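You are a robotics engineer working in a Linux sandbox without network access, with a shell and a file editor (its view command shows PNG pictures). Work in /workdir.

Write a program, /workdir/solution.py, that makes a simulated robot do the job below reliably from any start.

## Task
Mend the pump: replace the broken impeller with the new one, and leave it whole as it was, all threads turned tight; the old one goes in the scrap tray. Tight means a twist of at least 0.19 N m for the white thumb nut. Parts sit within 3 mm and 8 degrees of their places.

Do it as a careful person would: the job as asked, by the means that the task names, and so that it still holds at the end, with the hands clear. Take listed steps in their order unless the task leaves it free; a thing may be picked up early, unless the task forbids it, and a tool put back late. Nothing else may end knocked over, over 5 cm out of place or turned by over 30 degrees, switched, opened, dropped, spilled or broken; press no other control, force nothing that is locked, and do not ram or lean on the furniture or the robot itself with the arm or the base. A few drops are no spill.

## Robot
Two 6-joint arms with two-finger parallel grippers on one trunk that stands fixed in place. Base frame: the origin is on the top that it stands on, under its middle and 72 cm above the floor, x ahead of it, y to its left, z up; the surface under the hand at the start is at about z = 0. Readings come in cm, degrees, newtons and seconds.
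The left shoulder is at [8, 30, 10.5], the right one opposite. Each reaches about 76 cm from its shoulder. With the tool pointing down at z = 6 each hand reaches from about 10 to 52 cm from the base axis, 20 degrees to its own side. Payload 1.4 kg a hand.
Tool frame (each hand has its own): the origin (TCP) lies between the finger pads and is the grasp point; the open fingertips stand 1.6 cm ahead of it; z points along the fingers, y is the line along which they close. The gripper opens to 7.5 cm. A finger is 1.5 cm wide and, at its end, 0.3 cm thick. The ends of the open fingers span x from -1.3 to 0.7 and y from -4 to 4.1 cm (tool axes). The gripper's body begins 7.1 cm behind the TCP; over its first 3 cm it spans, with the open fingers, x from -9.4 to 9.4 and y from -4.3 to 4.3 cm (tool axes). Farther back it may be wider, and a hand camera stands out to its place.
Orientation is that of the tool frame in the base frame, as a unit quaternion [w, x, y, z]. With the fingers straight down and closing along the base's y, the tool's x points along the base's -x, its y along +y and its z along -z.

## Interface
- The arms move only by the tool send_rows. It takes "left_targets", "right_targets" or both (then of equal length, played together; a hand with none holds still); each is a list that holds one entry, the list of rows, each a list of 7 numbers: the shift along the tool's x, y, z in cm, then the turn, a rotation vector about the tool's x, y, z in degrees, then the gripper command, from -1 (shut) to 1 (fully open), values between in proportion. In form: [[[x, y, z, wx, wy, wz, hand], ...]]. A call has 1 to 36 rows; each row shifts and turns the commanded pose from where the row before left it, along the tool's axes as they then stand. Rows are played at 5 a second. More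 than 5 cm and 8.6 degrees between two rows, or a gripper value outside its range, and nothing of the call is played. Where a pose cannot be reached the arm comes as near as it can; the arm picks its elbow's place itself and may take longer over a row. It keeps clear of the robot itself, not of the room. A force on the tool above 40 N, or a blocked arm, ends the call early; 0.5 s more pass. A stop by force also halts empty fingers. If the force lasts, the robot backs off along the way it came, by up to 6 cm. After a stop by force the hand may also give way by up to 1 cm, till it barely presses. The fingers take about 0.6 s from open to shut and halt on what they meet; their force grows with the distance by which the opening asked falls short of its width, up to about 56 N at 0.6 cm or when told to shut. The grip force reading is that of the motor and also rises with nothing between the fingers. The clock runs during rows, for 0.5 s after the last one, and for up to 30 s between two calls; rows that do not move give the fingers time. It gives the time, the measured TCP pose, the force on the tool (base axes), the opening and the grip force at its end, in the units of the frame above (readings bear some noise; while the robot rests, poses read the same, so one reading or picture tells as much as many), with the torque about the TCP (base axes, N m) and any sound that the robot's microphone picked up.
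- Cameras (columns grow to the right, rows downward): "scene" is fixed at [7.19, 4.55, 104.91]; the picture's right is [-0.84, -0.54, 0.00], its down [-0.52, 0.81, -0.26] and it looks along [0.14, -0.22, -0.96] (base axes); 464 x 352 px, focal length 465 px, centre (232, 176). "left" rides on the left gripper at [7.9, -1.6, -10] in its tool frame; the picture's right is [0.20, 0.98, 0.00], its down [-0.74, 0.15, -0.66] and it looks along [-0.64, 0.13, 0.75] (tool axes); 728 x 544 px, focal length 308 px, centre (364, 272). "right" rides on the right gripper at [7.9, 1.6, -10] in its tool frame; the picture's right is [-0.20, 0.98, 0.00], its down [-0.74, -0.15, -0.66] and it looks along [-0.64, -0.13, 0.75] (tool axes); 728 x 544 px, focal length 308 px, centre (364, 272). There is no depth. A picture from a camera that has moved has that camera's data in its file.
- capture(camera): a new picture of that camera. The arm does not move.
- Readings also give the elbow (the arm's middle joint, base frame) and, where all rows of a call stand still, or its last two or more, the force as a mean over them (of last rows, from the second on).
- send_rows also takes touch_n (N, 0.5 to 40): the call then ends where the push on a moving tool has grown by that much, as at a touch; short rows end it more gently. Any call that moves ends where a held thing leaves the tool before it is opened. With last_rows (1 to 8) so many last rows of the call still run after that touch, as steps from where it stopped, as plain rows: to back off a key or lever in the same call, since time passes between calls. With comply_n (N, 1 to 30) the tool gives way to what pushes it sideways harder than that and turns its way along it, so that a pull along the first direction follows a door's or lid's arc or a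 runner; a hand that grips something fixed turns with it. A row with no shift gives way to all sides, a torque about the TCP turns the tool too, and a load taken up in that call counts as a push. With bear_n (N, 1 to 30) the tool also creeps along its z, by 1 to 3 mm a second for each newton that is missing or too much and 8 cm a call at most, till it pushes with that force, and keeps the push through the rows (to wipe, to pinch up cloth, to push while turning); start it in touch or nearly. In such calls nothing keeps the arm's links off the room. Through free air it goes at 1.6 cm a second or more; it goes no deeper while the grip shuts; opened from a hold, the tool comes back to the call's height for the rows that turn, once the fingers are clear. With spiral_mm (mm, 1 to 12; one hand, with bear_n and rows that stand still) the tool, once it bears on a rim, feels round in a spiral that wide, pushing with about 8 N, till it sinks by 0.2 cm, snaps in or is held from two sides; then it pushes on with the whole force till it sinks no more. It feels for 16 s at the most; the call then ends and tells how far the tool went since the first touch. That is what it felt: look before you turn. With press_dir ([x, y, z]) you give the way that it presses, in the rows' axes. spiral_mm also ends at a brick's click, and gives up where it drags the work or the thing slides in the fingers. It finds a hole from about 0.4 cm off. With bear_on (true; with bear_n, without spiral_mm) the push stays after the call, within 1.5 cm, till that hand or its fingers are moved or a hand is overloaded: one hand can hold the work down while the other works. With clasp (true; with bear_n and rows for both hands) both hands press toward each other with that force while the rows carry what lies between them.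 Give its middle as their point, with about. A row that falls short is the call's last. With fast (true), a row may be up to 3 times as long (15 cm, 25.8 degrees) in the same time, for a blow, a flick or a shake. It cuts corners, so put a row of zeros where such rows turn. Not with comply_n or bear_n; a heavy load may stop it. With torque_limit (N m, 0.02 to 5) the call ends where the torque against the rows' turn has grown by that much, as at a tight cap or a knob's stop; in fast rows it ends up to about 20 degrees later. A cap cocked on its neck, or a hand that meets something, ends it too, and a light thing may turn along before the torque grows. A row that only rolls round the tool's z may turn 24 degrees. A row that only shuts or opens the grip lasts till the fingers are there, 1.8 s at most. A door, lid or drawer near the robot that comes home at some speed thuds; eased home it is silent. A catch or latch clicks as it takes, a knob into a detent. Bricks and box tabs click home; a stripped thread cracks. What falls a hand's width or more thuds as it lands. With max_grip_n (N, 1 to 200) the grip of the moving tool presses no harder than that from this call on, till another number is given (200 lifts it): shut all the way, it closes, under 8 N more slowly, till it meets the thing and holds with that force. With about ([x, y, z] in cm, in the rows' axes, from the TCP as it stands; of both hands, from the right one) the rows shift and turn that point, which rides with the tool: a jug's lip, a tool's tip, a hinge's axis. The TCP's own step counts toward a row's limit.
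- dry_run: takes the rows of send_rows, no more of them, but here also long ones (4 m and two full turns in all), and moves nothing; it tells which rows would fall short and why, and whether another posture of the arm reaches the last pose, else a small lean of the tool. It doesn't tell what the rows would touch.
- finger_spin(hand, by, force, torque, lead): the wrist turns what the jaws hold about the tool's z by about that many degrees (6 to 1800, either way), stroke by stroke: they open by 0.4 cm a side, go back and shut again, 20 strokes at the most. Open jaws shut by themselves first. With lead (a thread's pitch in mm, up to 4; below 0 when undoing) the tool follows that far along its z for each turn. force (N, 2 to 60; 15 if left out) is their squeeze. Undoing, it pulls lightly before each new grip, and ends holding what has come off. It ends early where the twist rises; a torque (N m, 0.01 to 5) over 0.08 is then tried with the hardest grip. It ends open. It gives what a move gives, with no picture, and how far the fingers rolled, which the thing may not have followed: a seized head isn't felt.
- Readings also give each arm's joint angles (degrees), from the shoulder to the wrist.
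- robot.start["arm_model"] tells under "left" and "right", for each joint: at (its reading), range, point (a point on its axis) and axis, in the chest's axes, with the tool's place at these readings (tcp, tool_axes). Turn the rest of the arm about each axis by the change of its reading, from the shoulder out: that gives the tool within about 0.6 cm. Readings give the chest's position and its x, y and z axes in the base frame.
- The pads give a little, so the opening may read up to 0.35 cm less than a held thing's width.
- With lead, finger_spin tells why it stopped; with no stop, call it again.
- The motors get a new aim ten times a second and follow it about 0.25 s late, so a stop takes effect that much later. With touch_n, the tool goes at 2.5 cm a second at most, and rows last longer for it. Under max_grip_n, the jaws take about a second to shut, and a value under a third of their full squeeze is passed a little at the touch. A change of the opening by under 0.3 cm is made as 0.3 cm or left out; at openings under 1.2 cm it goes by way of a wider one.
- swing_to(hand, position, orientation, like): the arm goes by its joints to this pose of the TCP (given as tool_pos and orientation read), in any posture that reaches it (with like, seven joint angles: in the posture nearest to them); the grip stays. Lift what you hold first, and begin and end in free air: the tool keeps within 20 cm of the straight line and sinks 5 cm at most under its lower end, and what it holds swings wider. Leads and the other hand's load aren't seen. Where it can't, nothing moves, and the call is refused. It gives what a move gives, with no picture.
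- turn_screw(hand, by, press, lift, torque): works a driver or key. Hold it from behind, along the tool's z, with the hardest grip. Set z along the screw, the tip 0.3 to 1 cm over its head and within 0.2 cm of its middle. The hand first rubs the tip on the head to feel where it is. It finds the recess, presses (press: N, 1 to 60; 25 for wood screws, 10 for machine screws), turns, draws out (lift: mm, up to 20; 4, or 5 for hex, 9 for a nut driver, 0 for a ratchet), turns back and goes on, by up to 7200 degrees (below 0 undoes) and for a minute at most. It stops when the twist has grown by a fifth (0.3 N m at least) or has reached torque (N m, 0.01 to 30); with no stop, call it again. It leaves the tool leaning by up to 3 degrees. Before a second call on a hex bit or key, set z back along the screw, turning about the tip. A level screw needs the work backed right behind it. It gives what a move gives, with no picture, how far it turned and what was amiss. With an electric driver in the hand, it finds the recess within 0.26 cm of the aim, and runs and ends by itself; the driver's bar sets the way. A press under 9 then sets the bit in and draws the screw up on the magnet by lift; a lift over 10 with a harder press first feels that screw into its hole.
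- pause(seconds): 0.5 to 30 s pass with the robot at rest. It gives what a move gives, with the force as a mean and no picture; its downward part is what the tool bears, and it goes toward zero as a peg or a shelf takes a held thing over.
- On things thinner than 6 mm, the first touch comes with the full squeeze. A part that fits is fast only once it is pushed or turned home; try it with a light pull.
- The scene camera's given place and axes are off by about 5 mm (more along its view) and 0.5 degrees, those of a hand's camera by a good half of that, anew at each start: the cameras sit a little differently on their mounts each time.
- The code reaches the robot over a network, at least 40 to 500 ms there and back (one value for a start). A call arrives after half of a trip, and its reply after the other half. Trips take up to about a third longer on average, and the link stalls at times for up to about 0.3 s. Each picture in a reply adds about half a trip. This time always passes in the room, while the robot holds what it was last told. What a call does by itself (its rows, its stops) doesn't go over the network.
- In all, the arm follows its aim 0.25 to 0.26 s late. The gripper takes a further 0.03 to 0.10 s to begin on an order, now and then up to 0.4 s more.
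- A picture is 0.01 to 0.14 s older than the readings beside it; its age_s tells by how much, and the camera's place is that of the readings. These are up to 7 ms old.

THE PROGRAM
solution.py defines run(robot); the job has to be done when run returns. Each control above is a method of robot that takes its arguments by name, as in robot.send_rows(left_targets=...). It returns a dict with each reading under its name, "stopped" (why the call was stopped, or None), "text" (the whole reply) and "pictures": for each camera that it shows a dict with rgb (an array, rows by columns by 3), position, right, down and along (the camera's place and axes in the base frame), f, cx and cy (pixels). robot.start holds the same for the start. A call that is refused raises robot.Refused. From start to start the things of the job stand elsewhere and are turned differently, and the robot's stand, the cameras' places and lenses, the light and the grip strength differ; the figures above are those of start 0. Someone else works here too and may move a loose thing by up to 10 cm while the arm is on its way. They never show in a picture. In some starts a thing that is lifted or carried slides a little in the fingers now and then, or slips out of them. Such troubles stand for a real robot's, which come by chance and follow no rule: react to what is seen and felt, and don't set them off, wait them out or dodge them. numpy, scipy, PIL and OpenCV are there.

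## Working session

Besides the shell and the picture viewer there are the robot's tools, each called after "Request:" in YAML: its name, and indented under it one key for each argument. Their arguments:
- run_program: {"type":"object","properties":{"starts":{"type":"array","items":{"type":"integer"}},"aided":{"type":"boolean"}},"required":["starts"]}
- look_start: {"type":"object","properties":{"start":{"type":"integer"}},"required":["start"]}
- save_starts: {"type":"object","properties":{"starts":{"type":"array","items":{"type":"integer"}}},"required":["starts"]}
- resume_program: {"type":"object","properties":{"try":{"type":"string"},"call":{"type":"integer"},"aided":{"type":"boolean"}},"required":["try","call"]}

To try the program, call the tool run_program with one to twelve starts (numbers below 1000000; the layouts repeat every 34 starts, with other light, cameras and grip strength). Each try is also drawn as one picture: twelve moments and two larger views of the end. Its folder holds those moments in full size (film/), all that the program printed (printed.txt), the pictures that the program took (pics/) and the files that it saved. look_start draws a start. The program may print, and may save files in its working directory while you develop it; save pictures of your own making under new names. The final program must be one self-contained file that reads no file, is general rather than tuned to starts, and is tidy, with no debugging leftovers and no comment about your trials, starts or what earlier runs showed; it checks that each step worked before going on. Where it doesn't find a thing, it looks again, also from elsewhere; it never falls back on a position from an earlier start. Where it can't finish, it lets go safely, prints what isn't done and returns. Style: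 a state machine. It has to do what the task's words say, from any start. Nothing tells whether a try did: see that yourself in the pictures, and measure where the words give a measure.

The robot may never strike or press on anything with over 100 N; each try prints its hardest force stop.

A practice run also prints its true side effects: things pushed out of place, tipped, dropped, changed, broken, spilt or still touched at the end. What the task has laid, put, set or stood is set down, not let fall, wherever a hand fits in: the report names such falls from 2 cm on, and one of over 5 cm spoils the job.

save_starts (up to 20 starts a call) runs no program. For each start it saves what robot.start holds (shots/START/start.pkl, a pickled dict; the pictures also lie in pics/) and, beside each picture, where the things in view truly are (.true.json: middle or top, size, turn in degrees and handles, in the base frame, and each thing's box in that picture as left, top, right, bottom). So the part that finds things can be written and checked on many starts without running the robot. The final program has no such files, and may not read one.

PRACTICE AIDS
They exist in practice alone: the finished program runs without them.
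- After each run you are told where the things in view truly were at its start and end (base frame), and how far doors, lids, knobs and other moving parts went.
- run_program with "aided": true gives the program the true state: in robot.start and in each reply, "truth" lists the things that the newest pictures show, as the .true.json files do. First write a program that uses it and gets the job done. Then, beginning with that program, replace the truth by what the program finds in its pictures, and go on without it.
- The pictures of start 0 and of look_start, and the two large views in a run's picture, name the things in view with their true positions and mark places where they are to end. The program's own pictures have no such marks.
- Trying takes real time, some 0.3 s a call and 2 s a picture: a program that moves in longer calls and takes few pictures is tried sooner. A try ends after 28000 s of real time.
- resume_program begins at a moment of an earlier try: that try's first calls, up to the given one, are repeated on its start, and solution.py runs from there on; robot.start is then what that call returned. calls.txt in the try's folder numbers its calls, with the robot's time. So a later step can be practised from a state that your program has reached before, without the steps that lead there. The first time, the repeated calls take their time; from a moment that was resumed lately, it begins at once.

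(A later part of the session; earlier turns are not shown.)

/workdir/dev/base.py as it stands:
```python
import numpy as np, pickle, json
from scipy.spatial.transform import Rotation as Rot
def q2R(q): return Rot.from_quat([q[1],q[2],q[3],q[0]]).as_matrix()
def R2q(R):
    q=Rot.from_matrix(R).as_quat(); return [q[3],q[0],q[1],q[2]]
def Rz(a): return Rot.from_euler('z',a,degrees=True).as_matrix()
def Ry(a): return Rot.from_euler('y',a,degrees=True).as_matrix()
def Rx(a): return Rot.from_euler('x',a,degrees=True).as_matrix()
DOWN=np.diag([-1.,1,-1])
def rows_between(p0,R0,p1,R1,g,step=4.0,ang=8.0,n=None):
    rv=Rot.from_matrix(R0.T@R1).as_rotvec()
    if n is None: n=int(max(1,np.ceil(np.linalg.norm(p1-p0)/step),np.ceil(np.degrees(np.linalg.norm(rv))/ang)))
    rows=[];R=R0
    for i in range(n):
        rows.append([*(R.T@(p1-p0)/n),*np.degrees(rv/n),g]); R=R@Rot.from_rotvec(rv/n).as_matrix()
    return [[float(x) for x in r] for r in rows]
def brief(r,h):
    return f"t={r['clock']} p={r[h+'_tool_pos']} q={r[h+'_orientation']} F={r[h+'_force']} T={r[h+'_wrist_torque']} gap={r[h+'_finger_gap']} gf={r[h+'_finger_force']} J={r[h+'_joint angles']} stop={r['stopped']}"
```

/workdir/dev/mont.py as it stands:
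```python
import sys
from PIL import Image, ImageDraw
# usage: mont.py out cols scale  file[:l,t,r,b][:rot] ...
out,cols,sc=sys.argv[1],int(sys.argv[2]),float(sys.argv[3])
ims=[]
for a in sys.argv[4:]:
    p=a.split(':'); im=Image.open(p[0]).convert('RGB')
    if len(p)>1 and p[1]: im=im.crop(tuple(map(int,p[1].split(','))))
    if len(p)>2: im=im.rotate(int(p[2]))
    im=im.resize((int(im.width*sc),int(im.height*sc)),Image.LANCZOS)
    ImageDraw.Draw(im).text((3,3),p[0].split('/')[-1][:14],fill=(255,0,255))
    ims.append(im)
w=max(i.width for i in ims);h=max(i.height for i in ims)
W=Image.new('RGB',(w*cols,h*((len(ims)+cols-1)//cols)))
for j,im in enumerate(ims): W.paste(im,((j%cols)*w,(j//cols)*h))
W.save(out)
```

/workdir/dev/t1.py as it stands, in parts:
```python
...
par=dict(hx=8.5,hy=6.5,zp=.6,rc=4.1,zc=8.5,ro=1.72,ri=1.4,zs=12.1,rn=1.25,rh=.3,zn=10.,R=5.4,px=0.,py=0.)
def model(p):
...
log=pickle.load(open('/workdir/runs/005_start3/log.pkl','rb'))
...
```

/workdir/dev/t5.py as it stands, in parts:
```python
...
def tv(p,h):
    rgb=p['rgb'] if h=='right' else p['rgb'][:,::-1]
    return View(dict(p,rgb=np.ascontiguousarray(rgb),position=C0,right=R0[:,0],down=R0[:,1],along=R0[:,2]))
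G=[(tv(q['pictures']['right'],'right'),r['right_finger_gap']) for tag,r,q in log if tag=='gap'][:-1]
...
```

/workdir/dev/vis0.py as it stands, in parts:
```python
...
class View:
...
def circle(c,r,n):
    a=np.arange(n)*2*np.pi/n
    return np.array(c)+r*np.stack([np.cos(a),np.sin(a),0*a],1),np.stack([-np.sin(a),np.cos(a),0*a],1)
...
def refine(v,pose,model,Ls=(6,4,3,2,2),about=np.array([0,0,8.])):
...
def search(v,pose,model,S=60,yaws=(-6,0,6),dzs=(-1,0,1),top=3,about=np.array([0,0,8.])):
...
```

```bash
cd /workdir/dev; cat > t6.py <<'EOF'
from vis0 import *
np.set_printoptions(suppress=True,linewidth=200,precision=2)
exec(open('t1.py').read().split('log=pickle')[0].split('from vis0 import *')[1])
par.update({'hx': 8.401, 'hy': 6.67, 'zp': 0.752, 'rc': 4.088, 'zc': 8.478, 'ro': 1.736, 'ri': 1.382, 'zs': 12.096, 'rn': 1.259, 'rh': 0.3})
m=model(par)
C0=np.array([7.85,1.63,-10.05])+[.2,.034,.089]
am=pickle.load(open('/workdir/shots/3/start.pkl','rb'))['arm_model']['right']
def chain(q):
    R=np.eye(3);t=np.zeros(3);out=[]
    for i in(0,1,3,4,5,6):
        a=np.array(am['axis'][i]);p=np.array(am['point'][i]);out.append((R@a,R@p+t+[0,0,10.5]))
        d=Rot.from_rotvec(a*np.radians(q[i]-am['at'][i])).as_matrix();t=R@(p-d@p)+t;R=R@d
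    return out,R@np.array(am['tcp'])+t+[0,0,10.5],R@np.array(am['tool_axes']).T
D=[(r,q) for r,q in pickle.load(open('/workdir/runs/005_start3/log.pkl','rb'))][:14]+[(r,q) for tag,r,q in pickle.load(open('/workdir/runs/006_start3/log.pkl','rb')) if tag!='gap']
true=(Rz(-101),np.array([26.68,-6.6,0]));obs=[]
for r,q in D:
    v=View(q['pictures']['right']);R=q2R(r['right_orientation']);v.C=v.C+R@(C0-[7.8,1.664,-10.066])
    g=(Rot.from_rotvec(np.radians([2,-1.3,1.7])).as_matrix()@true[0],true[1]+[.4,1.2,.2])
    b=[refine(v,ps,m) for s,ps in search(v,g,m,S=25,yaws=(0,),dzs=(0,))]
    ps,inf=max(b,key=lambda x:x[1]['good'])
    ax,p,Rt=chain(r['right_joint angles'])
    obs.append((ps,ax,p,Rt,r));print(round(inf['good'],2),p-r['right_tool_pos'],np.degrees(Rot.from_matrix(Rt@R.T).as_rotvec()),'|',ps[0]@[0,0,10]+ps[1]-true[1]-[0,0,10],np.degrees(Rot.from_matrix(ps[0]@true[0].T).as_rotvec()))
for mode in(0,1):
  def res(x):
    o=[]
    for ps,ax,p,Rt,r in obs:
        c=ps[0]@[0,0,10]+ps[1];w=np.zeros(3);d=np.zeros(3)
        com=p+Rt@[-3,0,-11]
        for i,(a,pt) in enumerate(ax):
            tau=np.cross(com-pt,[0,0,-1])@a/30
            dq=np.radians(x[i]+mode*x[9+i]*tau);w+=a*dq;d+=np.cross(a,c-pt)*dq
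        e=c+d-true[1]-[x[6],x[7],10];er=np.degrees(Rot.from_matrix(Rot.from_rotvec(w).as_matrix()@ps[0]@true[0].T).as_rotvec())-[0,0,x[8]]
        o.append([*e*10,*er*4])
    return np.concatenate([np.ravel(o),x[:6]/2,x[6:8]*20,x[8:9]*3,x[9:]/1])
  s=least_squares(res,np.zeros(15));print(s.x);E=s.fun[:-15].reshape(-1,6)/[10,10,10,4,4,4];print(E.std(0))
print(E)
EOF
python3 t6.py
```

```text
0.86 [ 0.02  0.02 -0.02] [ 0.1   0.06 -0.06] | [0.   0.7  0.15] [ 1.57 -1.31  1.09]
0.76 [ 0.01  0.02 -0.03] [ 0.03 -0.01  0.1 ] | [0.02 0.82 0.24] [ 1.73 -1.73  1.19]
0.86 [-0.03 -0.01  0.01] [-0.    0.04 -0.12] | [0.03 0.66 0.26] [ 1.6  -1.83  1.78]
0.86 [-0.03  0.02  0.  ] [ 0.    0.14 -0.05] | [-0.11  0.74  0.1 ] [ 1.72 -1.33  2.36]
0.8 [ 0.01 -0.01 -0.01] [0.03 0.02 0.03] | [-0.12  0.47  0.06] [ 1.55 -1.21  2.  ]
0.75 [ 0.   -0.03 -0.01] [-0.05 -0.02  0.07] | [-0.06  0.89  0.1 ] [ 2.27 -1.18  2.48]
0.84 [-0.02  0.04  0.01] [ 0.08 -0.15  0.11] | [-0.04  0.88  0.02] [ 2.13 -1.09  2.03]
0.88 [-0.   -0.05 -0.07] [-0.16  0.14  0.03] | [-0.04  1.15  0.2 ] [ 2.37 -1.04  2.42]
0.83 [-0.02  0.02  0.01] [-0.02 -0.    0.04] | [-0.04  1.15  0.08] [ 2.41 -0.85  1.52]
0.82 [ 0.01 -0.01  0.01] [0.02 0.02 0.02] | [0.11 0.83 0.1 ] [ 2.18 -1.24  1.44]
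0.79 [0.01 0.02 0.01] [ 0.08 -0.13  0.03] | [0.09 0.76 0.12] [ 2.08 -1.28  1.51]
0.81 [ 0.   -0.   -0.05] [-0.06  0.02 -0.03] | [0.13 0.77 0.14] [ 1.94 -1.37  1.59]
0.83 [ 0.   -0.   -0.01] [ 0.04 -0.01  0.02] | [0.1  0.77 0.12] [ 2.01 -1.34  1.59]
0.84 [-0.01 -0.    0.02] [-0.02 -0.07 -0.11] | [0.33 1.26 0.87] [ 2.26 -2.45  1.5 ]
0.85 [ 0.01 -0.   -0.03] [-0.08 -0.09  0.02] | [-0.    0.68  0.09] [ 1.69 -1.39  1.64]
0.84 [ 0.04  0.02 -0.02] [ 0.03  0.04 -0.05] | [-0.01  0.76  0.08] [ 1.87 -1.49  1.8 ]
0.82 [-0.03 -0.05 -0.  ] [ 0.    0.03 -0.06] | [0.02 0.76 0.2 ] [ 1.79 -1.65  1.58]
0.78 [-0.02  0.   -0.01] [-0.02  0.1   0.04] | [-0.12  0.94  0.29] [ 1.8  -1.62  1.94]
0.77 [-0.04 -0.02 -0.04] [-0.04  0.09  0.06] | [-0.05  0.84  0.26] [ 1.78 -1.45  1.67]
0.83 [-0.02  0.01 -0.03] [-0.05 -0.02 -0.03] | [-0.07  0.75  0.17] [ 1.62 -1.47  1.84]
0.85 [-0.01 -0.   -0.02] [-0.    0.09 -0.03] | [-0.1   0.77  0.07] [ 1.82 -1.33  2.03]
0.83 [0.01 0.04 0.04] [ 0.14 -0.06 -0.08] | [-0.03  0.78  0.07] [ 2.04 -1.18  1.95]
0.85 [-0.    0.02 -0.01] [-0.05  0.02  0.19] | [0.02 0.92 0.11] [ 2.24 -1.18  1.84]
0.86 [ 0.01 -0.03 -0.01] [ 0.05  0.03 -0.04] | [-0.04  1.11  0.2 ] [ 2.37 -1.05  1.92]
[-0.87  0.96 -0.67  2.09  0.32  1.37 -0.06 -0.05 -0.45  0.    0.    0.    0.    0.    0.  ]
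[0.11 0.11 0.08 0.2  0.23 0.34]
[-0.85  1.38 -2.39  2.2   0.33  1.54 -0.04 -0.   -0.59 -0.   -0.28  1.87  2.32 -0.65 -0.03]
[0.08 0.07 0.04 0.17 0.15 0.34]
[[-0.04 -0.09  0.   -0.26  0.16 -0.7 ]
 [ 0.08  0.01 -0.03 -0.17 -0.11 -0.59]
 [ 0.08 -0.06 -0.02 -0.11  0.05 -0.01]
 [-0.13 -0.   -0.05 -0.08  0.2   0.55]
 [-0.16 -0.14  0.   -0.14  0.33  0.2 ]
 [-0.04  0.08  0.02  0.34 -0.03  0.69]
 [-0.14  0.07 -0.01  0.18  0.09  0.23]
 [ 0.03  0.14  0.06  0.2  -0.04  0.63]
 [-0.01  0.07 -0.01  0.16 -0.   -0.28]
 [ 0.07 -0.05  0.03  0.24 -0.08 -0.36]
 [ 0.04 -0.08  0.02  0.19 -0.02 -0.29]
 [ 0.08 -0.07  0.03  0.05 -0.1  -0.21]
 [ 0.05 -0.06  0.02  0.13 -0.05 -0.21]
 [ 0.18  0.08  0.09  0.11 -0.4  -0.27]
 [-0.   -0.05 -0.05 -0.12  0.09 -0.15]
 [-0.    0.02 -0.05  0.04 -0.06  0.  ]
 [ 0.04 -0.02 -0.02 -0.08 -0.05 -0.21]
 [-0.08  0.07 -0.03 -0.17  0.07  0.15]
 [-0.02 -0.03 -0.05 -0.18  0.26 -0.12]
 [-0.06 -0.01 -0.03 -0.22  0.16  0.04]
 [-0.11  0.03 -0.05 -0.01  0.12  0.23]
 [-0.06 -0.02 -0.01  0.13  0.08  0.15]
 [ 0.03  0.03  0.03  0.2  -0.12  0.05]
 [ 0.02  0.09  0.05  0.18 -0.06  0.12]]
```

```bash
mkdir -p /workdir/src; cd /workdir
cat > src/a_geometry.py <<'EOF'
import cv2
import numpy as np
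from scipy.optimize import least_squares
from scipy.spatial.transform import Rotation


# ---------------------------------------------------------------- geometry
# Lengths are in cm, angles in degrees, poses are 4 x 4 matrices.

def pose(position=(0, 0, 0), turn=(0, 0, 0)):
    """The pose with this position and this rotation vector."""
    T = np.eye(4)
    T[:3, :3] = Rotation.from_rotvec(np.radians(turn)).as_matrix()
    T[:3, 3] = position
    return T


def upright(x, y, z, yaw=0.0):
    return pose((x, y, z), (0, 0, yaw))


def inv(T):
    out = np.eye(4)
    out[:3, :3] = T[:3, :3].T
    out[:3, 3] = -T[:3, :3].T @ T[:3, 3]
    return out


def apply(T, points):
    return np.asarray(points, float) @ T[:3, :3].T + T[:3, 3]


def turn_of(T):
    return np.degrees(Rotation.from_matrix(T[:3, :3]).as_rotvec())


def yaw_of(T):
    return float(np.degrees(np.arctan2(T[1, 0] - T[0, 1], T[0, 0] + T[1, 1])))


def tilt_of(T):
    return float(np.degrees(np.arccos(np.clip(T[2, 2], -1, 1))))


def wrap(angle, period=360.0):
    return (angle + period / 2) % period - period / 2


def bearing(vector):
    return float(np.degrees(np.arctan2(vector[1], vector[0])))


def polar(radius, angle):
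    return radius * np.array([np.cos(np.radians(angle)), np.sin(np.radians(angle))])


def shifted(T, shift):
    """T moved along the base's axes."""
    return pose(shift) @ T


def nudged(T, step, about=(0, 0, 0)):
    """T shifted by step[:3] and turned by step[3:], in its own axes, about one of its points."""
    return T @ pose(np.add(about, step[:3]), step[3:]) @ pose(np.negative(about))


def offset(A, B):
    """Shift and turn that take A to B, in A's axes."""
    D = inv(A) @ B
    return np.concatenate([D[:3, 3], turn_of(D)])


def norm(vector):
    return float(np.linalg.norm(vector))


FLIP = pose(turn=(0, 180, 0))


def pointing_down(x, y, z, yaw):
    """A tool pose with the fingers down; the hand's camera looks out along the bearing yaw."""
    return upright(x, y, z, yaw) @ FLIP


EOF
cat > src/b_vision.py <<'EOF'
# ---------------------------------------------------------------- outlines in pictures

class Outline:
    """Points and tangents along a thing's edges, and upright cylinders that may hide them."""

    def __init__(self, middle=0.0):
        self.points = np.zeros((0, 3))
        self.tangents = np.zeros((0, 3))
        self.names = np.zeros(0, object)
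        self.solids = []
        self.middle = np.array([0, 0, middle], float)

    def add(self, name, points, tangents):
        self.points = np.vstack([self.points, points])
        self.tangents = np.vstack([self.tangents, tangents])
        self.names = np.concatenate([self.names, [name] * len(points)])
        return self

    def ring(self, name, centre, radius, count):
        a = np.arange(count) * 2 * np.pi / count
        rim = np.stack([np.cos(a), np.sin(a), 0 * a], 1)
        return self.add(name, np.add(centre, radius * rim), np.cross([0, 0, 1], rim))

    def line(self, name, a, b, count):
        a, b = np.array(a, float), np.array(b, float)
        t = (np.arange(count)[:, None] + 0.5) / count
        return self.add(name, a + t * (b - a), np.tile((b - a) / norm(b - a), (count, 1)))

    def box(self, name, x0, x1, y0, y1, z, spacing, corner=0.0):
        for y in (y0, y1):
            self.line(name, (x0 + corner, y, z), (x1 - corner, y, z), int((x1 - x0) / spacing))
        for x in (x0, x1):
            self.line(name, (x, y0 + corner, z), (x, y1 - corner, z), int((y1 - y0) / spacing))
        return self

    def solid(self, x, y, radius, low, high):
        self.solids.append((x, y, radius, low, high))
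        return self

    def join(self, other, place, prefix=""):
        self.points = np.vstack([self.points, apply(place, other.points)])
        self.tangents = np.vstack([self.tangents, other.tangents @ place[:3, :3].T])
        self.names = np.concatenate([self.names, [prefix + n for n in other.names]])
        for x, y, radius, low, high in other.solids:
            x, y, z = apply(place, (x, y, 0))
            self.solid(x, y, radius, low + z, high + z)
        return self


def behind_cylinders(points, eye, solids):
    sight = eye - points
    hidden = np.zeros(len(points), bool)
    flat = sight[:, :2]
    rise = np.maximum(sight[:, 2], 1e-6)
    for x, y, radius, low, high in solids:
        first = np.maximum((low - points[:, 2]) / rise, 0.003)
        last = np.minimum((high - points[:, 2]) / rise, 1.0)
        start = points[:, :2] - (x, y)
        t = -(start * flat).sum(1) / ((flat * flat).sum(1) + 1e-9)
        t = np.clip(t, first, np.maximum(first, last))
        hidden |= (last > first) & (np.linalg.norm(start + t[:, None] * flat, axis=1) < radius)
    return hidden


def behind_fingers(points, eye, gap):
    """Which points (tool axes) the fingers or the gripper's body hide from the eye."""
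    hidden = np.zeros(len(points), bool)
    sight = eye - points
    pieces = [[(0, 0, 1, -6.3), (1, 0, 0, 1.5)]]
    for side in (-1, 1):
        common = [(1, 0, 0, 0.7), (0, -side, 0, 0.05 - gap / 2), (0, 0, 1, 1.7), (-1, 0, 0.95, 2.1)]
        pieces.append(common + [(0, side, 0.2, gap / 2 + 0.66)])
        pieces.append(common + [(0, side, 0.43, gap / 2 + 0.36), (0, 0, 1, -0.8)])
    for planes in pieces:
        planes = np.array(planes, float)
        room = planes[:, 3] - points @ planes[:, :3].T
        rate = sight @ planes[:, :3].T
        t = room / np.where(np.abs(rate) < 1e-9, 1e-9, rate)
        enter = np.where(rate < 0, t, 0).max(1)
        leave = np.where(rate >= 0, t, 1).min(1)
        hidden |= leave > np.maximum(enter, 0) + 0.002
    return hidden


class Fit:
    """Where a thing was found, and the share of its visible outline that lies on edges."""

    def __init__(self, place, names, hits, support):
        self.place, self.names, self.hits, self.support = place, names, hits, support
        self.count = len(hits)
        self.score = float(hits.mean()) if len(hits) else 0.0

    def share(self, prefix):
        chosen = np.array([name.startswith(prefix) for name in self.names], bool)
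        return float(self.hits[chosen].mean()) if chosen.any() else 0.0


class View:
    """A picture with its camera's pose; for a hand's camera also the tool's pose and opening."""

    def __init__(self, picture, camera=None, tool=None, gap=None):
        self.rgb = np.ascontiguousarray(picture["rgb"])
        self.camera = camera_pose(picture) if camera is None else camera
        self.tool, self.gap = tool, gap
        self.f = picture["f"]
        self.centre = np.array([picture["cx"], picture["cy"]]) - 0.5
        self.size = np.array(self.rgb.shape[1::-1])
        self.smooth = cv2.GaussianBlur(self.rgb.astype(np.float32), (0, 0), 0.8)
        toned = 16 * np.sqrt(self.smooth + 12)
        self.gx = cv2.Sobel(toned, cv2.CV_32F, 1, 0) / 8
        self.gy = cv2.Sobel(toned, cv2.CV_32F, 0, 1) / 8
        self.maps = {}

    @property
    def eye(self):
        return self.camera[:3, 3]

    def project(self, points):
        q = (np.asarray(points) - self.eye) @ self.camera[:3, :3]
        return self.centre + self.f * q[..., :2] / np.maximum(q[..., 2:], 0.1)

    def ray(self, pixels):
        q = (np.asarray(pixels, float) - self.centre) / self.f
        return np.concatenate([q, np.ones(q.shape[:-1] + (1,))], -1) @ self.camera[:3, :3].T

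    def on_plane(self, pixels, z):
        ray = self.ray(pixels)
        return self.eye + ray * (z - self.eye[2]) / np.minimum(ray[..., 2:], -1e-3)

    def shows(self, points):
        """Which points lie in the picture and clear of the hand."""
        pixels = self.project(points)
        seen = ((pixels > 3) & (pixels < self.size - 4)).all(1)
        if self.tool is not None:
            back = inv(self.tool)
            seen &= ~behind_fingers(apply(back, points), apply(back, self.eye), self.gap)
        return seen

    def colours(self, points):
        pixels = self.project(points).astype(np.float32).reshape(-1, 1, 2)
        return cv2.remap(self.smooth, pixels, None, cv2.INTER_LINEAR)[:, 0]

    def trace(self, outline, place):
        """The visible points of an outline: their indices, pixels and normals in the picture."""
        points = apply(place, outline.points)
        seen = self.shows(points)
        seen &= ~behind_cylinders(outline.points, apply(inv(place), self.eye), outline.solids)
        index = np.flatnonzero(seen)
        pixels = self.project(points[index])
        along = self.project(points[index] + 0.01 * outline.tangents[index] @ place[:3, :3].T) - pixels
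        along /= np.linalg.norm(along, axis=1, keepdims=True) + 1e-12
        return index, pixels, along[:, ::-1] * (-1, 1)

    def edge_maps(self, spread):
        """For twelve directions: how clear an edge lies within about spread pixels."""
        if spread not in self.maps:
            xx, yy, xy = ((a * b).mean(2) for a, b in
                          ((self.gx, self.gx), (self.gy, self.gy), (self.gx, self.gy)))
            maps = []
            for angle in np.arange(12) * np.pi / 12:
                c, s = np.float32(np.cos(angle)), np.float32(np.sin(angle))
                across = np.maximum(c * c * xx + 2 * c * s * xy + s * s * yy, 0)
                edge = np.maximum(np.sqrt(across) - 1.5 * np.sqrt(np.maximum(xx + yy - across, 0)), 0)
                edge = cv2.dilate(edge / (edge + 3.5), np.ones((spread, spread), np.uint8))
                maps.append(cv2.GaussianBlur(edge, (0, 0), spread / 2))
            self.maps[spread] = np.array(maps)
        return self.maps[spread]

    def nearest_edges(self, pixels, normals, reach):
        """How far along each normal the likeliest edge lies, and how clear it is (0 to 1)."""
        steps = np.arange(-reach - 0.5, reach + 0.51, 0.5)
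        grid = (pixels[:, None] + steps[:, None] * normals[:, None]).astype(np.float32)
        gx, gy = (cv2.remap(g, grid, None, cv2.INTER_CUBIC) for g in (self.gx, self.gy))
        nx, ny = normals[:, 0, None, None], normals[:, 1, None, None]
        across = np.sqrt(((gx * nx + gy * ny) ** 2).mean(2))
        along = np.sqrt(((gy * nx - gx * ny) ** 2).mean(2))
        mid = across[:, 1:-1]
        peak = (mid >= across[:, :-2]) & (mid > across[:, 2:]) & (mid > 2 * along[:, 1:-1]) & (mid > 1.2)
        merit = peak * mid / (mid + 5) * np.exp(-(steps[1:-1] / reach) ** 2)
        best, rows = merit.argmax(1) + 1, np.arange(len(pixels))
        a, b, c = (across[rows, best + k] for k in (-1, 0, 1))
        between = np.clip(0.5 * (a - c) / (a - 2 * b + c - 1e-9), -1, 1)
        return steps[best] + 0.5 * between, (merit.max(1) > 0) * b / (b + 5)

    def refine(self, outline, place, prior, sigma, reaches=(4, 3, 2, 1.5)):
        """Draw an outline onto the picture's edges; sigma is how far it may lie from the prior."""
        about = pose(outline.middle)
        stiffness = 1 / np.square(sigma)
        small = np.array([1e-3] * 3 + [1e-2] * 3)
        for reach in reaches:
            index, pixels, normals = self.trace(outline, place)
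            if len(index) < 8:
                break
            away, weight = self.nearest_edges(pixels, normals, reach)
            goal = pixels + away[:, None] * normals
            points = outline.points[index]

            def miss(T):
                return ((self.project(apply(T, points)) - goal) * normals).sum(1)

            slope = np.stack([(miss(nudged(place, d, outline.middle)) - miss(place)) / d.sum()
                              for d in np.diag(small)], 1)
            for _ in range(4):
                error = miss(place)
                w = weight / (1 + (error / (0.35 * reach)) ** 2) ** 2
                drift = offset(prior @ about, place @ about)
                step = np.linalg.solve(slope.T @ (slope * w[:, None]) + np.diag(stiffness),
                                       -slope.T @ (w * error) - stiffness * drift)
                place = nudged(place, step, outline.middle)
        return self.judge(outline, place)

    def judge(self, outline, place):
        index, pixels, normals = self.trace(outline, place)
        if len(index) < 8:
            return Fit(place, [], np.zeros(0, bool), 0.0)
        away, weight = self.nearest_edges(pixels, normals, 1.5)
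        support = float(np.mean(np.sqrt(weight) * np.exp(-(away / 1.0) ** 2)))
        return Fit(place, outline.names[index], (weight > 0) & (np.abs(away) < 1.0), support)

    def candidates(self, outline, guesses, reach, spread=3, each=1):
        """Slide the outline over the picture from each guess; the best poses come first."""
        reach, stride = int(reach), 2 if reach > 20 and spread > 2 else 1
        maps = np.pad(self.edge_maps(spread), ((0, 0), (reach, reach), (reach, reach)))
        found = []
        for guess in guesses:
            index, pixels, normals = self.trace(outline, guess)
            if len(index) < 12:
                continue
            bins = np.round(np.arctan2(normals[:, 1], normals[:, 0]) * 12 / np.pi).astype(int) % 12
            total = sum(maps[k, y:y + 2 * reach + 1:stride, x:x + 2 * reach + 1:stride]
                        for k, (x, y) in zip(bins, np.round(pixels).astype(int))) / len(index)
            middle = apply(guess, outline.middle)
            for _ in range(each):
                row, column = np.unravel_index(total.argmax(), total.shape)
                ray = self.ray(self.project(middle) + stride * np.array([column, row]) - reach)
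                rise = guess[:3, 2]
                moved = self.eye + ray * ((middle - self.eye) @ rise) / (ray @ rise)
                found.append((float(total[row, column]), shifted(guess, moved - middle)))
                cv2.circle(total, (int(column), int(row)), 5 // stride + 1, 0, -1)
        return [place for _, place in sorted(found, key=lambda item: -item[0])]

    def find(self, outline, prior, sigma, reach, variants=((0,) * 6,), tries=4, each=1):
        """The best fit of an outline within reach pixels of the prior and its variants."""
        guesses = [nudged(prior, np.array(v, float), outline.middle) for v in variants]
        starts = self.candidates(outline, guesses, reach, each=each)[:tries]
        if 0 < reach < 20:
            starts.append(prior)
        fits = [self.refine(outline, start, prior, sigma) for start in starts]
        return max(fits, key=lambda fit: fit.support, default=self.judge(outline, prior))


def camera_pose(picture):
    axes = np.array([picture["right"], picture["down"], picture["along"]], float).T
    return pose(picture["position"], np.degrees(Rotation.from_matrix(axes).as_rotvec()))


def spread_over(z=(0,), tilt=(0,), yaw=(0,)):
    """Steps for View.find: every mix of these heights, tilts and turns."""
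    return [(0, 0, dz, a, b, c) for dz in z for a in tilt for b in tilt for c in yaw]


EOF
cat > src/c_shapes.py <<'EOF'
# ---------------------------------------------------------------- the shapes of the things
# Each part has its origin under its middle. The pump's origin is on the table, under its shaft.

STUDS = [polar(5.4, angle) for angle in (90, 210, 330)]
COVER_SEAT, NUT_SEAT, CAP_SEAT, IMPELLER_SEAT = 7.9, 8.5, 9.5, 6.5

FINGER_EDGES = [  # of the open right hand, as its camera sees them; the left is its mirror image
    ((0.69, -5.59, -4.08), (0.68, -4.44, -1.36), 21), ((0.60, -4.28, -0.19), (0.62, -3.99, 1.29), 6),
    ((0.46, -4.05, 1.70), (0.59, -3.78, 1.44), 3), ((0.41, -3.74, 1.49), (-0.11, -3.73, 1.45), 3),
    ((-0.60, -3.71, 1.30), (-4.04, -3.92, -2.33), 26), ((-4.76, 3.97, -3.11), (-0.72, 3.76, 1.37), 34),
    ((-0.30, 3.82, 1.65), (0.34, 3.83, 1.63), 3), ((0.59, 3.92, 1.42), (0.54, 4.06, 1.65), 3),
    ((0.54, 4.11, 1.21), (0.55, 4.37, -0.27), 6), ((0.57, 4.62, -1.42), (0.56, 6.04, -4.82), 29)]


def finger_outline(mirror):
    shape = Outline()
    for a, b, count in FINGER_EDGES:
        shape.line("finger", np.multiply(a, (1, mirror, 1)), np.multiply(b, (1, mirror, 1)), count)
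    return shape


def nut_outline():
    shape = Outline(1.5).ring("rim", (0, 0, 1.5), 1.26, 36).ring("hole", (0, 0, 1.5), 0.3, 14)
    return shape.solid(0, 0, 1.22, 0.4, 1.48)


def cover_outline():
    shape = Outline(2.0).ring("disc", (0, 0, 0.58), 4.09, 70)
    shape.ring("spout", (0, 0, 4.2), 1.736, 40).ring("bore", (0, 0, 4.2), 1.382, 40)
    return shape.solid(0, 0, 4.04, 0, 0.56).solid(0, 0, 1.7, 0, 4.15)


def body_outline():
    shape = Outline(8.0).box("plate", -8.4, 8.4, -6.67, 6.67, 0.75, 0.45)
    return shape.solid(0, 0, 4.04, 4, 7.85).solid(4.5, 0, 3.2, 0, 5)


def pump_outline(cover=True, nuts=(0, 1, 2)):
    shape = body_outline()
    if cover:
        shape.join(cover_outline(), upright(0, 0, COVER_SEAT), "cover ")
    for k in nuts:
        shape.join(nut_outline(), upright(*STUDS[k], NUT_SEAT), f"nut{k} ")
    return shape


EOF
cat > src/d_arm.py <<'EOF'
# ---------------------------------------------------------------- an arm

class Trouble(Exception):
    """A step did not work."""


class Arm:
    """One arm. Its methods take true poses; pictures of level things correct its readings."""

    JOINTS = (0, 1, 3, 4, 5, 6)

    def __init__(self, robot, side):
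        self.robot, self.side = robot, side
        self.mirror = 1 if side == "right" else -1
        model = robot.start["arm_model"][side]
        chest = np.array(robot.start["chest position"], float)
        self.home = np.array(model["at"], float)[list(self.JOINTS)]
        self.limits = np.array(model["range"], float)[list(self.JOINTS)]
        self.axes = np.array(model["axis"], float)[list(self.JOINTS)]
        self.pivots = np.array(model["point"], float)[list(self.JOINTS)] + chest
        turn = Rotation.from_matrix(np.array(model["tool_axes"], float).T).as_rotvec()
        self.home_tool = pose(chest + model["tcp"], np.degrees(turn))
        self.base = self.pivots[0, :2]
        self.errors = np.zeros(12)  # each joint's offset, and its sag under the hand's weight
        self.sightings = []
        self.note(robot.start)
        self.command = self.read.copy()
        self.hand = 1.0
        self.given_mount = inv(self.read) @ camera_pose(robot.start["pictures"][side])
        self.mount = self.given_mount.copy()

    # ---- readings and kinematics

    def note(self, reply):
        self.reply = reply
        w, x, y, z = reply[self.side + "_orientation"]
        self.read = pose(reply[self.side + "_tool_pos"], np.degrees(Rotation.from_quat([x, y, z, w]).as_rotvec()))
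        self.joints = np.array(reply[self.side + "_joint angles"], float)[list(self.JOINTS)]
        self.gap = reply[self.side + "_finger_gap"]
        self.force = np.array(reply[self.side + "_force"], float)
        self.torque = np.array(reply[self.side + "_wrist_torque"], float)
        return reply

    def chain(self, joints):
        """The tool's pose, and the joints' axes and pivots, at these joint angles."""
        T, axes, pivots = np.eye(4), [], []
        for axis, pivot, angle in zip(self.axes, self.pivots, joints - self.home):
            axes.append(T[:3, :3] @ axis)
            pivots.append(apply(T, pivot))
            T = T @ pose(pivot, axis * angle) @ pose(-pivot)
        return T @ self.home_tool, np.array(axes), np.array(pivots)

    def sensitivity(self, joints, point):
        """How a point on the tool shifts and turns for each unit of self.errors."""
        tool, axes, pivots = self.chain(joints)
        motion = np.vstack([np.radians(np.cross(axes, point - pivots)).T, axes.T])
        load = (np.cross(apply(tool, (-3, 0, -11)) - pivots, (0, 0, -1)) * axes).sum(1) / 30
        return np.hstack([motion, motion * load])

    def correction(self, joints):
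        """What takes a read pose to the true one at these joint angles."""
        tcp = self.chain(joints)[0][:3, 3]
        error = self.sensitivity(joints, tcp) @ self.errors
        return pose(tcp + error[:3], error[3:]) @ pose(-tcp)

    @property
    def tool(self):
        return self.correction(self.joints) @ self.read

    def solve(self, target):
        """The joint angles, elbow up, whose reading is the target; None if out of reach."""
        wrist = apply(target, (-4.3, 0, -13))[:2] - self.base
        swing = bearing(wrist) * self.axes[0, 2]
        roll = wrap(bearing(wrist) - bearing(-target[:2, 0]))
        joints = np.array([swing, 2.0 * (norm(wrist) - 27), 90 - 1.5 * (norm(wrist) - 30), 75, 90, roll])
        for _ in range(25):
            tool, axes, pivots = self.chain(joints)
            error = np.concatenate([target[:3, 3] - tool[:3, 3], turn_of(target @ inv(tool))])
            if norm(error) < 0.01:
                return joints
            motion = np.vstack([np.radians(np.cross(axes, tool[:3, 3] - pivots)).T, axes.T])
            step = np.linalg.solve(motion.T @ motion + 1e-4 * np.eye(6), motion.T @ error)
            joints = joints + step * min(1.0, 20 / np.abs(step).max())
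        return None

    def as_read(self, target):
        """The reading at which the tool truly is at the target, and its joint angles."""
        joints = self.solve(target)
        if joints is None:
            return inv(self.correction(self.joints)) @ target, None
        goal = inv(self.correction(joints)) @ target
        return goal, self.solve(goal)

    def margin(self, target):
        """Degrees to the nearest joint stop at the target; below zero if it is out of reach."""
        joints = self.as_read(target)[1]
        if joints is None:
            return -90.0
        return float(np.minimum(joints - self.limits[:, 0], self.limits[:, 1] - joints).min())

    def learn(self, view, seen, name, expected):
        """Fit the joints' errors to all sightings of things that stand level on the table."""
        self.sightings.append((view.joints, inv(view.correction) @ seen, name, expected))
        names = sorted({s[2] for s in self.sightings})
        size = 12 + 3 * len(names)
        rows = [np.eye(size)[:12] / np.array([1.5] * 6 + [0.2, 1.0, 1.5, 1.5, 0.7, 0.3])[:, None]]
        values = [np.zeros(12)]
        first = {}
        for joints, place, name, expected in self.sightings:
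            first.setdefault(name, expected)
            top = (0, 0, 8)
            slope = np.zeros((6, size))
            slope[:, :12] = self.sensitivity(joints, apply(place, top))
            column = 12 + 3 * names.index(name)
            slope[[0, 1, 5], [column, column + 1, column + 2]] = -1
            error = np.concatenate([apply(first[name], top) - apply(place, top), turn_of(first[name] @ inv(place))])
            noise = np.array([0.12, 0.12, 0.08, 0.25, 0.25, 0.5])
            rows.append(slope / noise[:, None])
            values.append(error / noise)
        rows.append(np.eye(size)[12:] / np.tile([1.5, 1.5, 4.0], len(names))[:, None])
        values.append(np.zeros(size - 12))
        before = self.correction(view.joints)
        self.errors = np.linalg.lstsq(np.vstack(rows), np.concatenate(values), rcond=None)[0][:12]
        return self.correction(view.joints) @ inv(before) @ seen

    # ---- pictures

    def look(self):
        picture = self.robot.capture(camera=self.side)["pictures"][self.side]
        correction = self.correction(self.joints)
        tool = correction @ camera_pose(picture) @ inv(self.given_mount)
        view = View(picture, tool @ self.mount, tool, self.gap)
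        view.joints, view.correction = self.joints, correction
        return view

    def find_fingers(self):
        """Measure how the camera sits on the hand, from the outline of the open fingers."""
        picture = self.robot.capture(camera=self.side)["pictures"][self.side]
        given = inv(self.read) @ camera_pose(picture)
        view = View(picture, given)
        steps = [(*(given[:3, 2] * d), 0, 0, 0) for d in np.arange(-0.9, 1, 0.3)]
        shape = finger_outline(self.mirror)
        fit = view.find(shape, np.eye(4), (0.5, 0.5, 0.5, 0.01, 0.01, 0.01), 19, steps)
        if fit.score > 0.6:
            self.given_mount, self.mount = given, shifted(given, -fit.place[:3, 3])
        return fit

    # ---- motion

    def send(self, rows, **options):
        for first in range(0, len(rows), 36):
            part = [[round(float(v), 4) for v in row] for row in rows[first:first + 36]]
            reply = self.note(self.robot.send_rows(**{self.side + "_targets": [part]}, **options))
            for row in part:
                self.command = self.command @ pose(row[:3], row[3:6])
            short = any("out of reach" in key for key in reply)
            if reply["stopped"] or short or {"bear_n", "comply_n"} & set(options):
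                self.command = self.read.copy()
            if reply["stopped"] or short:
                return reply["stopped"] or "out of reach"
        return None

    def rows_to(self, goals, step, turn=8.0):
        rows, here = [], self.command
        for goal in goals:
            whole = offset(here, goal)
            rolls = norm(whole[:3]) < 0.2 and norm(whole[3:5]) < 0.2
            count = int(np.ceil(max(norm(whole[:3]) / step, norm(whole[3:]) / (16 if rolls else turn), 1e-6)))
            start = here
            for k in range(1, count + 1):
                there = start @ pose(whole[:3] * k / count, whole[3:] * k / count)
                rows.append([*offset(here, there), self.hand])
                here = there
        return rows

    def still(self, count):
        return [[0, 0, 0, 0, 0, 0, self.hand]] * count

    def go(self, *targets, step=3.0, rest=5, **options):
        """Move through the targets in straight lines; gives why it stopped, or None."""
        goals = [self.as_read(target)[0] for target in targets]
        return self.send(self.rows_to(goals, step) + self.still(rest), **options)

    def settle(self, target, within=0.06, lean=0.7, tries=6):
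        """Correct the command until the tool rests at the target; gives the distance left."""
        for _ in range(tries):
            error = offset(self.tool, target)
            if norm(error[:2]) < within and abs(error[2]) < 2 * within and norm(error[3:5]) < lean:
                break
            gain = np.array([0.7] * 3 + [0.5] * 3)
            if self.send(self.rows_to([nudged(self.command, gain * error)], 1.0) + self.still(4)):
                break
        return norm(offset(self.tool, target)[:2])

    def fingers(self, gap, rest=2, **options):
        self.hand = float(np.clip(gap / 3.75 - 1, -1, 1))
        self.send(self.still(1 + rest), **options)
        return self.gap

    def spin(self, **options):
        reply = self.note(self.robot.finger_spin(hand=self.side, **options))
        self.command = self.read.copy()
        return reply


EOF
cat > dev/hook.py <<'EOF'
import pickle as _pk
np.set_printoptions(suppress=True,precision=2,linewidth=220)
def f6(T): return '(%.2f %.2f %.2f | %.1f %.1f %.1f)'%(*T[:3,3],*(np.degrees([np.arctan2(-T[1,2],abs(T[2,2])),np.arctan2(T[0,2],abs(T[2,2]))])),yaw_of(T if T[2,2]>0 else T@FLIP))
_STD=('clock','left_','right_','chest','text','truth','pictures','stopped',"right joints","left joints")
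def st(a,tag=''):
    r=a.reply; ex={k:v for k,v in r.items() if not k.startswith(_STD)}
    print(f"{tag} t={r['clock']} #{_N[0]} tool={f6(a.tool)} F={a.force} Tq={a.torque} gap={a.gap} gf={r[a.side+'_finger_force']} J={a.joints[[3,5]]} stop={r['stopped']} {ex or ''}")
_N=[0]; _LOG=[]
class Spy:
    def __init__(s,r): s._r=r; s.start=r.start; s.Refused=r.Refused; s.truth=r.start.get('truth')
    def __getattr__(s,n):
        f=getattr(s._r,n)
        def g(**k):
            _N[0]+=1; o=f(**k)
            if o.get('truth'): s.truth=o['truth']
            return o
        return g
def tr(robot,*names):
    print('   truth:','; '.join(f"{t['name']} {t['centre']} y{t['yaw']} t{t.get('tilt')}" for t in robot.truth if 'centre' in t and any(n in t['name'] for n in names)))
def draw(v,items,sc=2):
    im=cv2.resize(v.rgb,None,fx=sc,fy=sc,interpolation=cv2.INTER_CUBIC)
    for o,T in items:
        i,u,n=v.trace(o,T)
        for p in u: cv2.circle(im,(int(round((p[0]+.5)*sc-.5)),int(round((p[1]+.5)*sc-.5))),1,(255,0,255),-1)
    return im
def keep(v,tag,**k):
    _pk.dump(dict(picture=dict(rgb=v.rgb,f=v.f,cx=v.centre[0]+.5,cy=v.centre[1]+.5),camera=v.camera,tool=v.tool,gap=v.gap,**k),open(f'v{_N[0]:03d}_{tag}.pkl','wb'))
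    cv2.imwrite(f'v{_N[0]:03d}_{tag}.png',v.rgb[...,::-1])
def loadv(f):
    d=_pk.load(open(f,'rb')); return View(d['picture'],d['camera'],d['tool'],d['gap']),d
def save(n,im): cv2.imwrite(n,im[...,::-1])
EOF
cat > dev/xc.py <<'EOF'
FREE=(2,2,2,5,5,5)
def setup(robot,side='right'):
    a=Arm(robot,side)
    T=[t for t in robot.start['truth'] if t['name']=='drain pump body'][0]
    P0=upright(*T['centre'][:2],0,T['yaw']); c=P0[:2,3]
    y0=bearing(c-a.base)
    a.go(pointing_down(*a.read[:2,3],14.5,0),pointing_down(*(a.base+polar(28,y0/2)),15.5,y0/2))
    f=a.find_fingers(); print('fingers',f.score,f.place[:3,3])
    P=P0
    for i,dy in enumerate((-70,0,70)):
        a.go(pointing_down(*c,15,y0+dy),rest=7); v=a.look()
        f=v.find(pump_outline(),P,FREE,60 if i==0 else 19,spread_over((-.7,0,.7),(-4,0,4),(-4,0,4)) if i==0 else spread_over())
        P=a.learn(v,f.place,'pump',P0); print('pump',round(f.score,2),f6(f.place),f6(P),a.errors)
    return a,P,y0
def see(a,P,shape,tag):
    v=a.look(); f=v.find(shape,P,(.5,.5,.5,1,1,1),12); print('  see',tag,round(f.score,2),f.count,f6(f.place)); keep(v,tag,P=f.place); return f.place,v
EOF
cat > dev/x1.py <<'EOF'
def run(robot):
    robot=Spy(robot); a,P,y0=setup(robot)
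    k=min(range(3),key=lambda k:abs(wrap(yaw_of(P)+bearing(STUDS[k])-y0)))
    ty=wrap(y0-yaw_of(P))
    at=lambda z:P@pointing_down(*STUDS[k],z,ty)
    a.fingers(4.2); a.go(at(15),at(12.5)); st(a,'hover')
    P,v=see(a,P,pump_outline(),'hover')
    a.go(at(10.7),step=1); st(a,'down'); print(a.settle(at(10.7))); st(a,'settled')
    P,v=see(a,P,pump_outline(),'down'); print(a.settle(at(10.7))); st(a,'settled')
    a.fingers(0,max_grip_n=15); st(a,'shut'); see(a,P,pump_outline(),'shut')
    for i in range(4):
        r=a.spin(by=-360,force=25,lead=-1.0,torque=0.6); print(r['text'].split('chest axes')[0].split('right_elbow')[1] if i==0 else ''); st(a,'spin'); tr(robot,'nut','body')
        see(a,P,pump_outline(),'spin')
EOF
cat > build.sh <<'EOF'
#!/bin/bash
cd /workdir
cat src/a_*.py src/b_*.py src/c_*.py src/d_*.py $(ls src/e_*.py src/f_*.py 2>/dev/null) > dev/core.py
cat dev/core.py > solution.py
if [ $# -gt 0 ]; then cat dev/hook.py >> solution.py; for f in "$@"; do cat dev/$f.py >> solution.py; done; fi
cat dev/core.py dev/hook.py > dev/lib.py
python3 -c "import ast;ast.parse(open('solution.py').read())"
EOF
chmod +x build.sh; ./build.sh xc x1; cd dev; python3 - <<'EOF'
from lib import *
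class R: start=_s=__import__('pickle').load(open('/workdir/shots/3/start.pkl','rb'))
for side in('right','left'):
    a=Arm(R,side); print(a.joints,a.solve(a.read))
    for r in(12,16,20,25,30,35,40,45,50,54):
        print(r,[max([z for z in np.arange(1,25,.5) if a.margin(pointing_down(*(a.base+polar(r,30*a.mirror)),z,30*a.mirror+dy))>1] or [0]) for dy in(0,60,100)])
    break
EOF
```

```text
[ 0.3 24.8 72.9 81.9 89.4  0.8] [ 0.3  24.77 72.97 81.8  89.43  0.76]
12 [np.float64(15.0), np.float64(14.5), np.float64(13.0)]
16 [np.float64(16.5), np.float64(16.0), np.float64(15.0)]
20 [np.float64(17.0), np.float64(17.0), np.float64(16.5)]
25 [np.float64(17.0), np.float64(17.5), np.float64(17.0)]
30 [np.float64(16.0), np.float64(16.5), np.float64(17.0)]
35 [np.float64(14.0), np.float64(15.0), np.float64(16.0)]
40 [np.float64(10.5), np.float64(12.0), np.float64(14.0)]
45 [np.float64(4.5), np.float64(7.5), np.float64(10.5)]
50 [0, 0, np.float64(4.5)]
54 [0, 0, 0]
```

Request:
run_program:
  starts: [3]
  aided: true

```text
start 3: the program ran to its end; ended at 318 s after 32 calls; force stops 0; side effects: none; picture: runs/007_start3/film.png
truly, at the start (base frame, cm): drain pump body middle [26.7, -6.6, 5.2], turned -101.0 degrees; new impeller middle [23.9, 23.7, 1.9], turned -91.0 degrees; grey pump cover middle [27.8, -6.8, 10.0], turned -101.0 degrees; orange shaft cap middle [26.7, -6.6, 10.3], turned -101.0 degrees; white thumb nut middle [32.0, -7.6, 9.2], turned -101.0 degrees; white thumb nut middle [24.9, -1.5, 9.2], turned -101.0 degrees; white thumb nut middle [23.2, -10.7, 9.2], turned -101.0 degrees; scrap tray top [22.9, -29.5, 0.4], turned -77.0 degrees; blue spares tray middle [23.9, 23.7, 0.6], turned -91.0 degrees; scrap tray middle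 [22.9, -29.5, 1.3], turned -77.0 degrees; pump leaflet middle [58.4, -3.6, 13.3], turned -92.0 degrees
truly, at the end (base frame, cm): drain pump body middle [26.6, -6.5, 5.2], turned -99.0 degrees; new impeller middle [23.9, 23.7, 1.9], turned -91.0 degrees; grey pump cover middle [27.7, -6.7, 10.0], turned -99.0 degrees; orange shaft cap middle [26.6, -6.5, 10.3], turned -99.0 degrees; white thumb nut middle [31.9, -7.3, 9.6], turned 166.0 degrees; white thumb nut middle [24.7, -1.4, 9.2], turned -99.0 degrees; white thumb nut middle [23.2, -10.7, 9.2], turned -99.0 degrees; blue spares tray middle [23.9, 23.7, 0.6], turned -91.0 degrees; scrap tray middle [22.9, -29.5, 1.3], turned -77.0 degrees; pump leaflet middle [58.4, -3.6, 13.3], turned -92.0 degrees

down t=23.2 #12 tool=(31.60 -8.01 10.54 | 0.3 -0.1 48.7) F=[2.9 4.1 2. ] Tq=[-0.05 -0.02  0.04] gap=4.22 gf=0.1 J=[74.6 -7.7] stop=None 
0.032734087021171185
settled t=33.1 #18 tool=(31.45 -7.86 10.75 | -0.4 0.1 48.1) F=[-3.7 -4.  -1.2] Tq=[-0.01  0.02  0.04] gap=4.22 gf=0.1 J=[74.4 -7. ] stop=None 
  see down 0.84 304 (26.05 -6.79 -0.04 | 0.2 0.2 -100.2)
0.05849705971535482
settled t=38.5 #22 tool=(31.35 -7.81 10.54 | 0.1 -0.4 48.2) F=[ 3.7  2.2 -0.6] Tq=[-0.03 -0.05  0.02] gap=4.22 gf=0.1 J=[74.6 -7. ] stop=None 
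shut t=41.1 #23 tool=(31.35 -7.68 10.60 | -0.3 -0.5 48.2) F=[2.1 2.6 1.4] Tq=[ 0.02  0.07 -0.03] gap=2.43 gf=13.1 J=[74.6 -6.9] stop=None 
  see shut 0.84 302 (26.00 -6.75 -0.01 | 0.1 0.1 -100.0)
: [10.71, -24.8, 36.39]
chest position: [-0.0, -0.0, 10.5]

spin t=93.8 #25 tool=(31.91 -7.54 11.24 | -0.5 -0.5 159.7) F=[-0.7 -1.7 -0.9] Tq=[-0.01 -0.02  0.02] gap=3.8 gf=0.0 J=[  71.8 -113. ] stop=None {'fingers rolled': -359.0, 'strokes': 5}
   truth: drain pump body [26.6, -6.5, 5.2] y-99.0 t0; white thumb nut [31.9, -7.4, 9.4] y-82.0 t0; white thumb nut [24.7, -1.4, 9.2] y-99.0 t0; white thumb nut [23.2, -10.7, 9.2] y-99.0 t0
  see spin 0.81 258 (26.11 -6.51 -0.02 | 0.2 -0.7 -98.7)

spin t=167.0 #27 tool=(31.74 -7.58 11.41 | 0.4 -0.2 148.5) F=[-0.7  0.3  0. ] Tq=[0.01 0.01 0.02] gap=5.78 gf=0.1 J=[  73.  -100.8] stop=None {'fingers rolled': -343.0, 'strokes': 5}
   truth: drain pump body [26.6, -6.5, 5.2] y-99.0 t0; white thumb nut [31.9, -7.3, 9.4] y-120.0 t0; white thumb nut [24.7, -1.4, 9.2] y-99.0 t0; white thumb nut [23.2, -10.7, 9.2] y-99.0 t0
  see spin 0.73 288 (26.14 -6.60 -0.01 | 0.4 -0.1 -98.9)

spin t=258.6 #29 tool=(31.39 -7.42 11.52 | -1.1 0.1 154.2) F=[ 0.4  0.3 -0.5] Tq=[0.   0.02 0.01] gap=7.49 gf=0.1 J=[  71.4 -106.3] stop=None {'fingers rolled': -302.0, 'strokes': 5}
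   truth: drain pump body [26.6, -6.5, 5.2] y-99.0 t0; white thumb nut [31.9, -7.3, 9.5] y171.0 t0; white thumb nut [24.7, -1.4, 9.2] y-99.0 t0; white thumb nut [23.2, -10.7, 9.2] y-99.0 t0
  see spin 0.74 299 (26.22 -6.61 -0.00 | 0.1 -0.4 -98.9)

spin t=317.4 #31 tool=(31.06 -7.85 11.83 | -0.6 0.2 65.8) F=[-0.8 -0.6 -0.7] Tq=[0.02 0.03 0.04] gap=5.74 gf=0.0 J=[ 76.  -22.3] stop=None {'fingers rolled': -360.0, 'strokes': 4}
   truth: drain pump body [26.6, -6.5, 5.2] y-99.0 t0; white thumb nut [31.9, -7.3, 9.6] y166.0 t0; white thumb nut [24.7, -1.4, 9.2] y-99.0 t0; white thumb nut [23.2, -10.7, 9.2] y-99.0 t0
  see spin 0.75 313 (25.93 -6.60 -0.00 | 0.1 0.0 -98.7)
```

```bash
cd /workdir; D=runs/007_start3; head -8 $D/printed.txt; cat $D/calls.txt | tr '\n' ';'; python3 dev/mont.py pics/a.png 4 1.3 $(for f in $D/v*.png; do echo $f:200,40,540,340; done)
```

```text
fingers 0.9626865671641791 [-0.26 -0.05 -0.12]
pump 0.87 (26.96 -5.48 0.09 | 1.8 -1.6 -99.2) (26.06 -6.73 -0.01 | 0.1 -0.0 -99.8) [-0.38 -0.    0.17  1.99  0.26  0.22  0.   -0.    0.14 -0.04  0.   -0.  ]
pump 0.85 (26.06 -6.68 0.10 | 0.2 0.0 -99.6) (26.19 -6.61 0.04 | 0.1 0.0 -99.5) [-0.39  0.08 -0.06  2.09  0.32  0.1   0.    0.34 -0.13 -0.07 -0.03 -0.  ]
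pump 0.87 (26.34 -6.50 0.12 | 0.3 -0.1 -99.5) (26.20 -6.60 0.07 | 0.2 -0.0 -100.0) [-0.31  0.06 -0.07  2.05  0.33  0.66 -0.    0.19  0.26  0.14 -0.03  0.  ]
hover t=20.8 #10 tool=(31.63 -7.85 12.43 | 0.4 -0.3 48.9) F=[3.2 2.9 1.2] Tq=[-0.01  0.    0.03] gap=4.22 gf=0.1 J=[79.4 -7.7] stop=None 
  see hover 0.86 326 (26.16 -6.83 0.01 | 0.2 0.0 -100.4)
down t=23.2 #12 tool=(31.60 -8.01 10.54 | 0.3 -0.1 48.7) F=[2.9 4.1 2. ] Tq=[-0.05 -0.02  0.04] gap=4.22 gf=0.1 J=[74.6 -7.7] stop=None 
0.032734087021171185
1 2.8 s send_rows;2 3.0 s capture;3 6.4 s send_rows;4 6.6 s capture;5 11.0 s send_rows;6 11.2 s capture;7 15.2 s send_rows;8 15.5 s capture;9 17.1 s send_rows;10 20.8 s send_rows;11 20.9 s capture;12 23.2 s send_rows;13 24.9 s send_rows;14 26.5 s send_rows;15 28.2 s send_rows;16 29.8 s send_rows;17 31.4 s send_rows;18 33.1 s send_rows;19 33.3 s capture;20 35.1 s send_rows;21 36.8 s send_rows;22 38.5 s send_rows;23 41.1 s send_rows;24 41.2 s capture;25 93.8 s finger_spin;26 94.0 s capture;27 167.0 s finger_spin;28 167.1 s capture;29 258.6 s finger_spin;30 258.7 s capture;31 317.4 s finger_spin;32 317.5 s capture;
```

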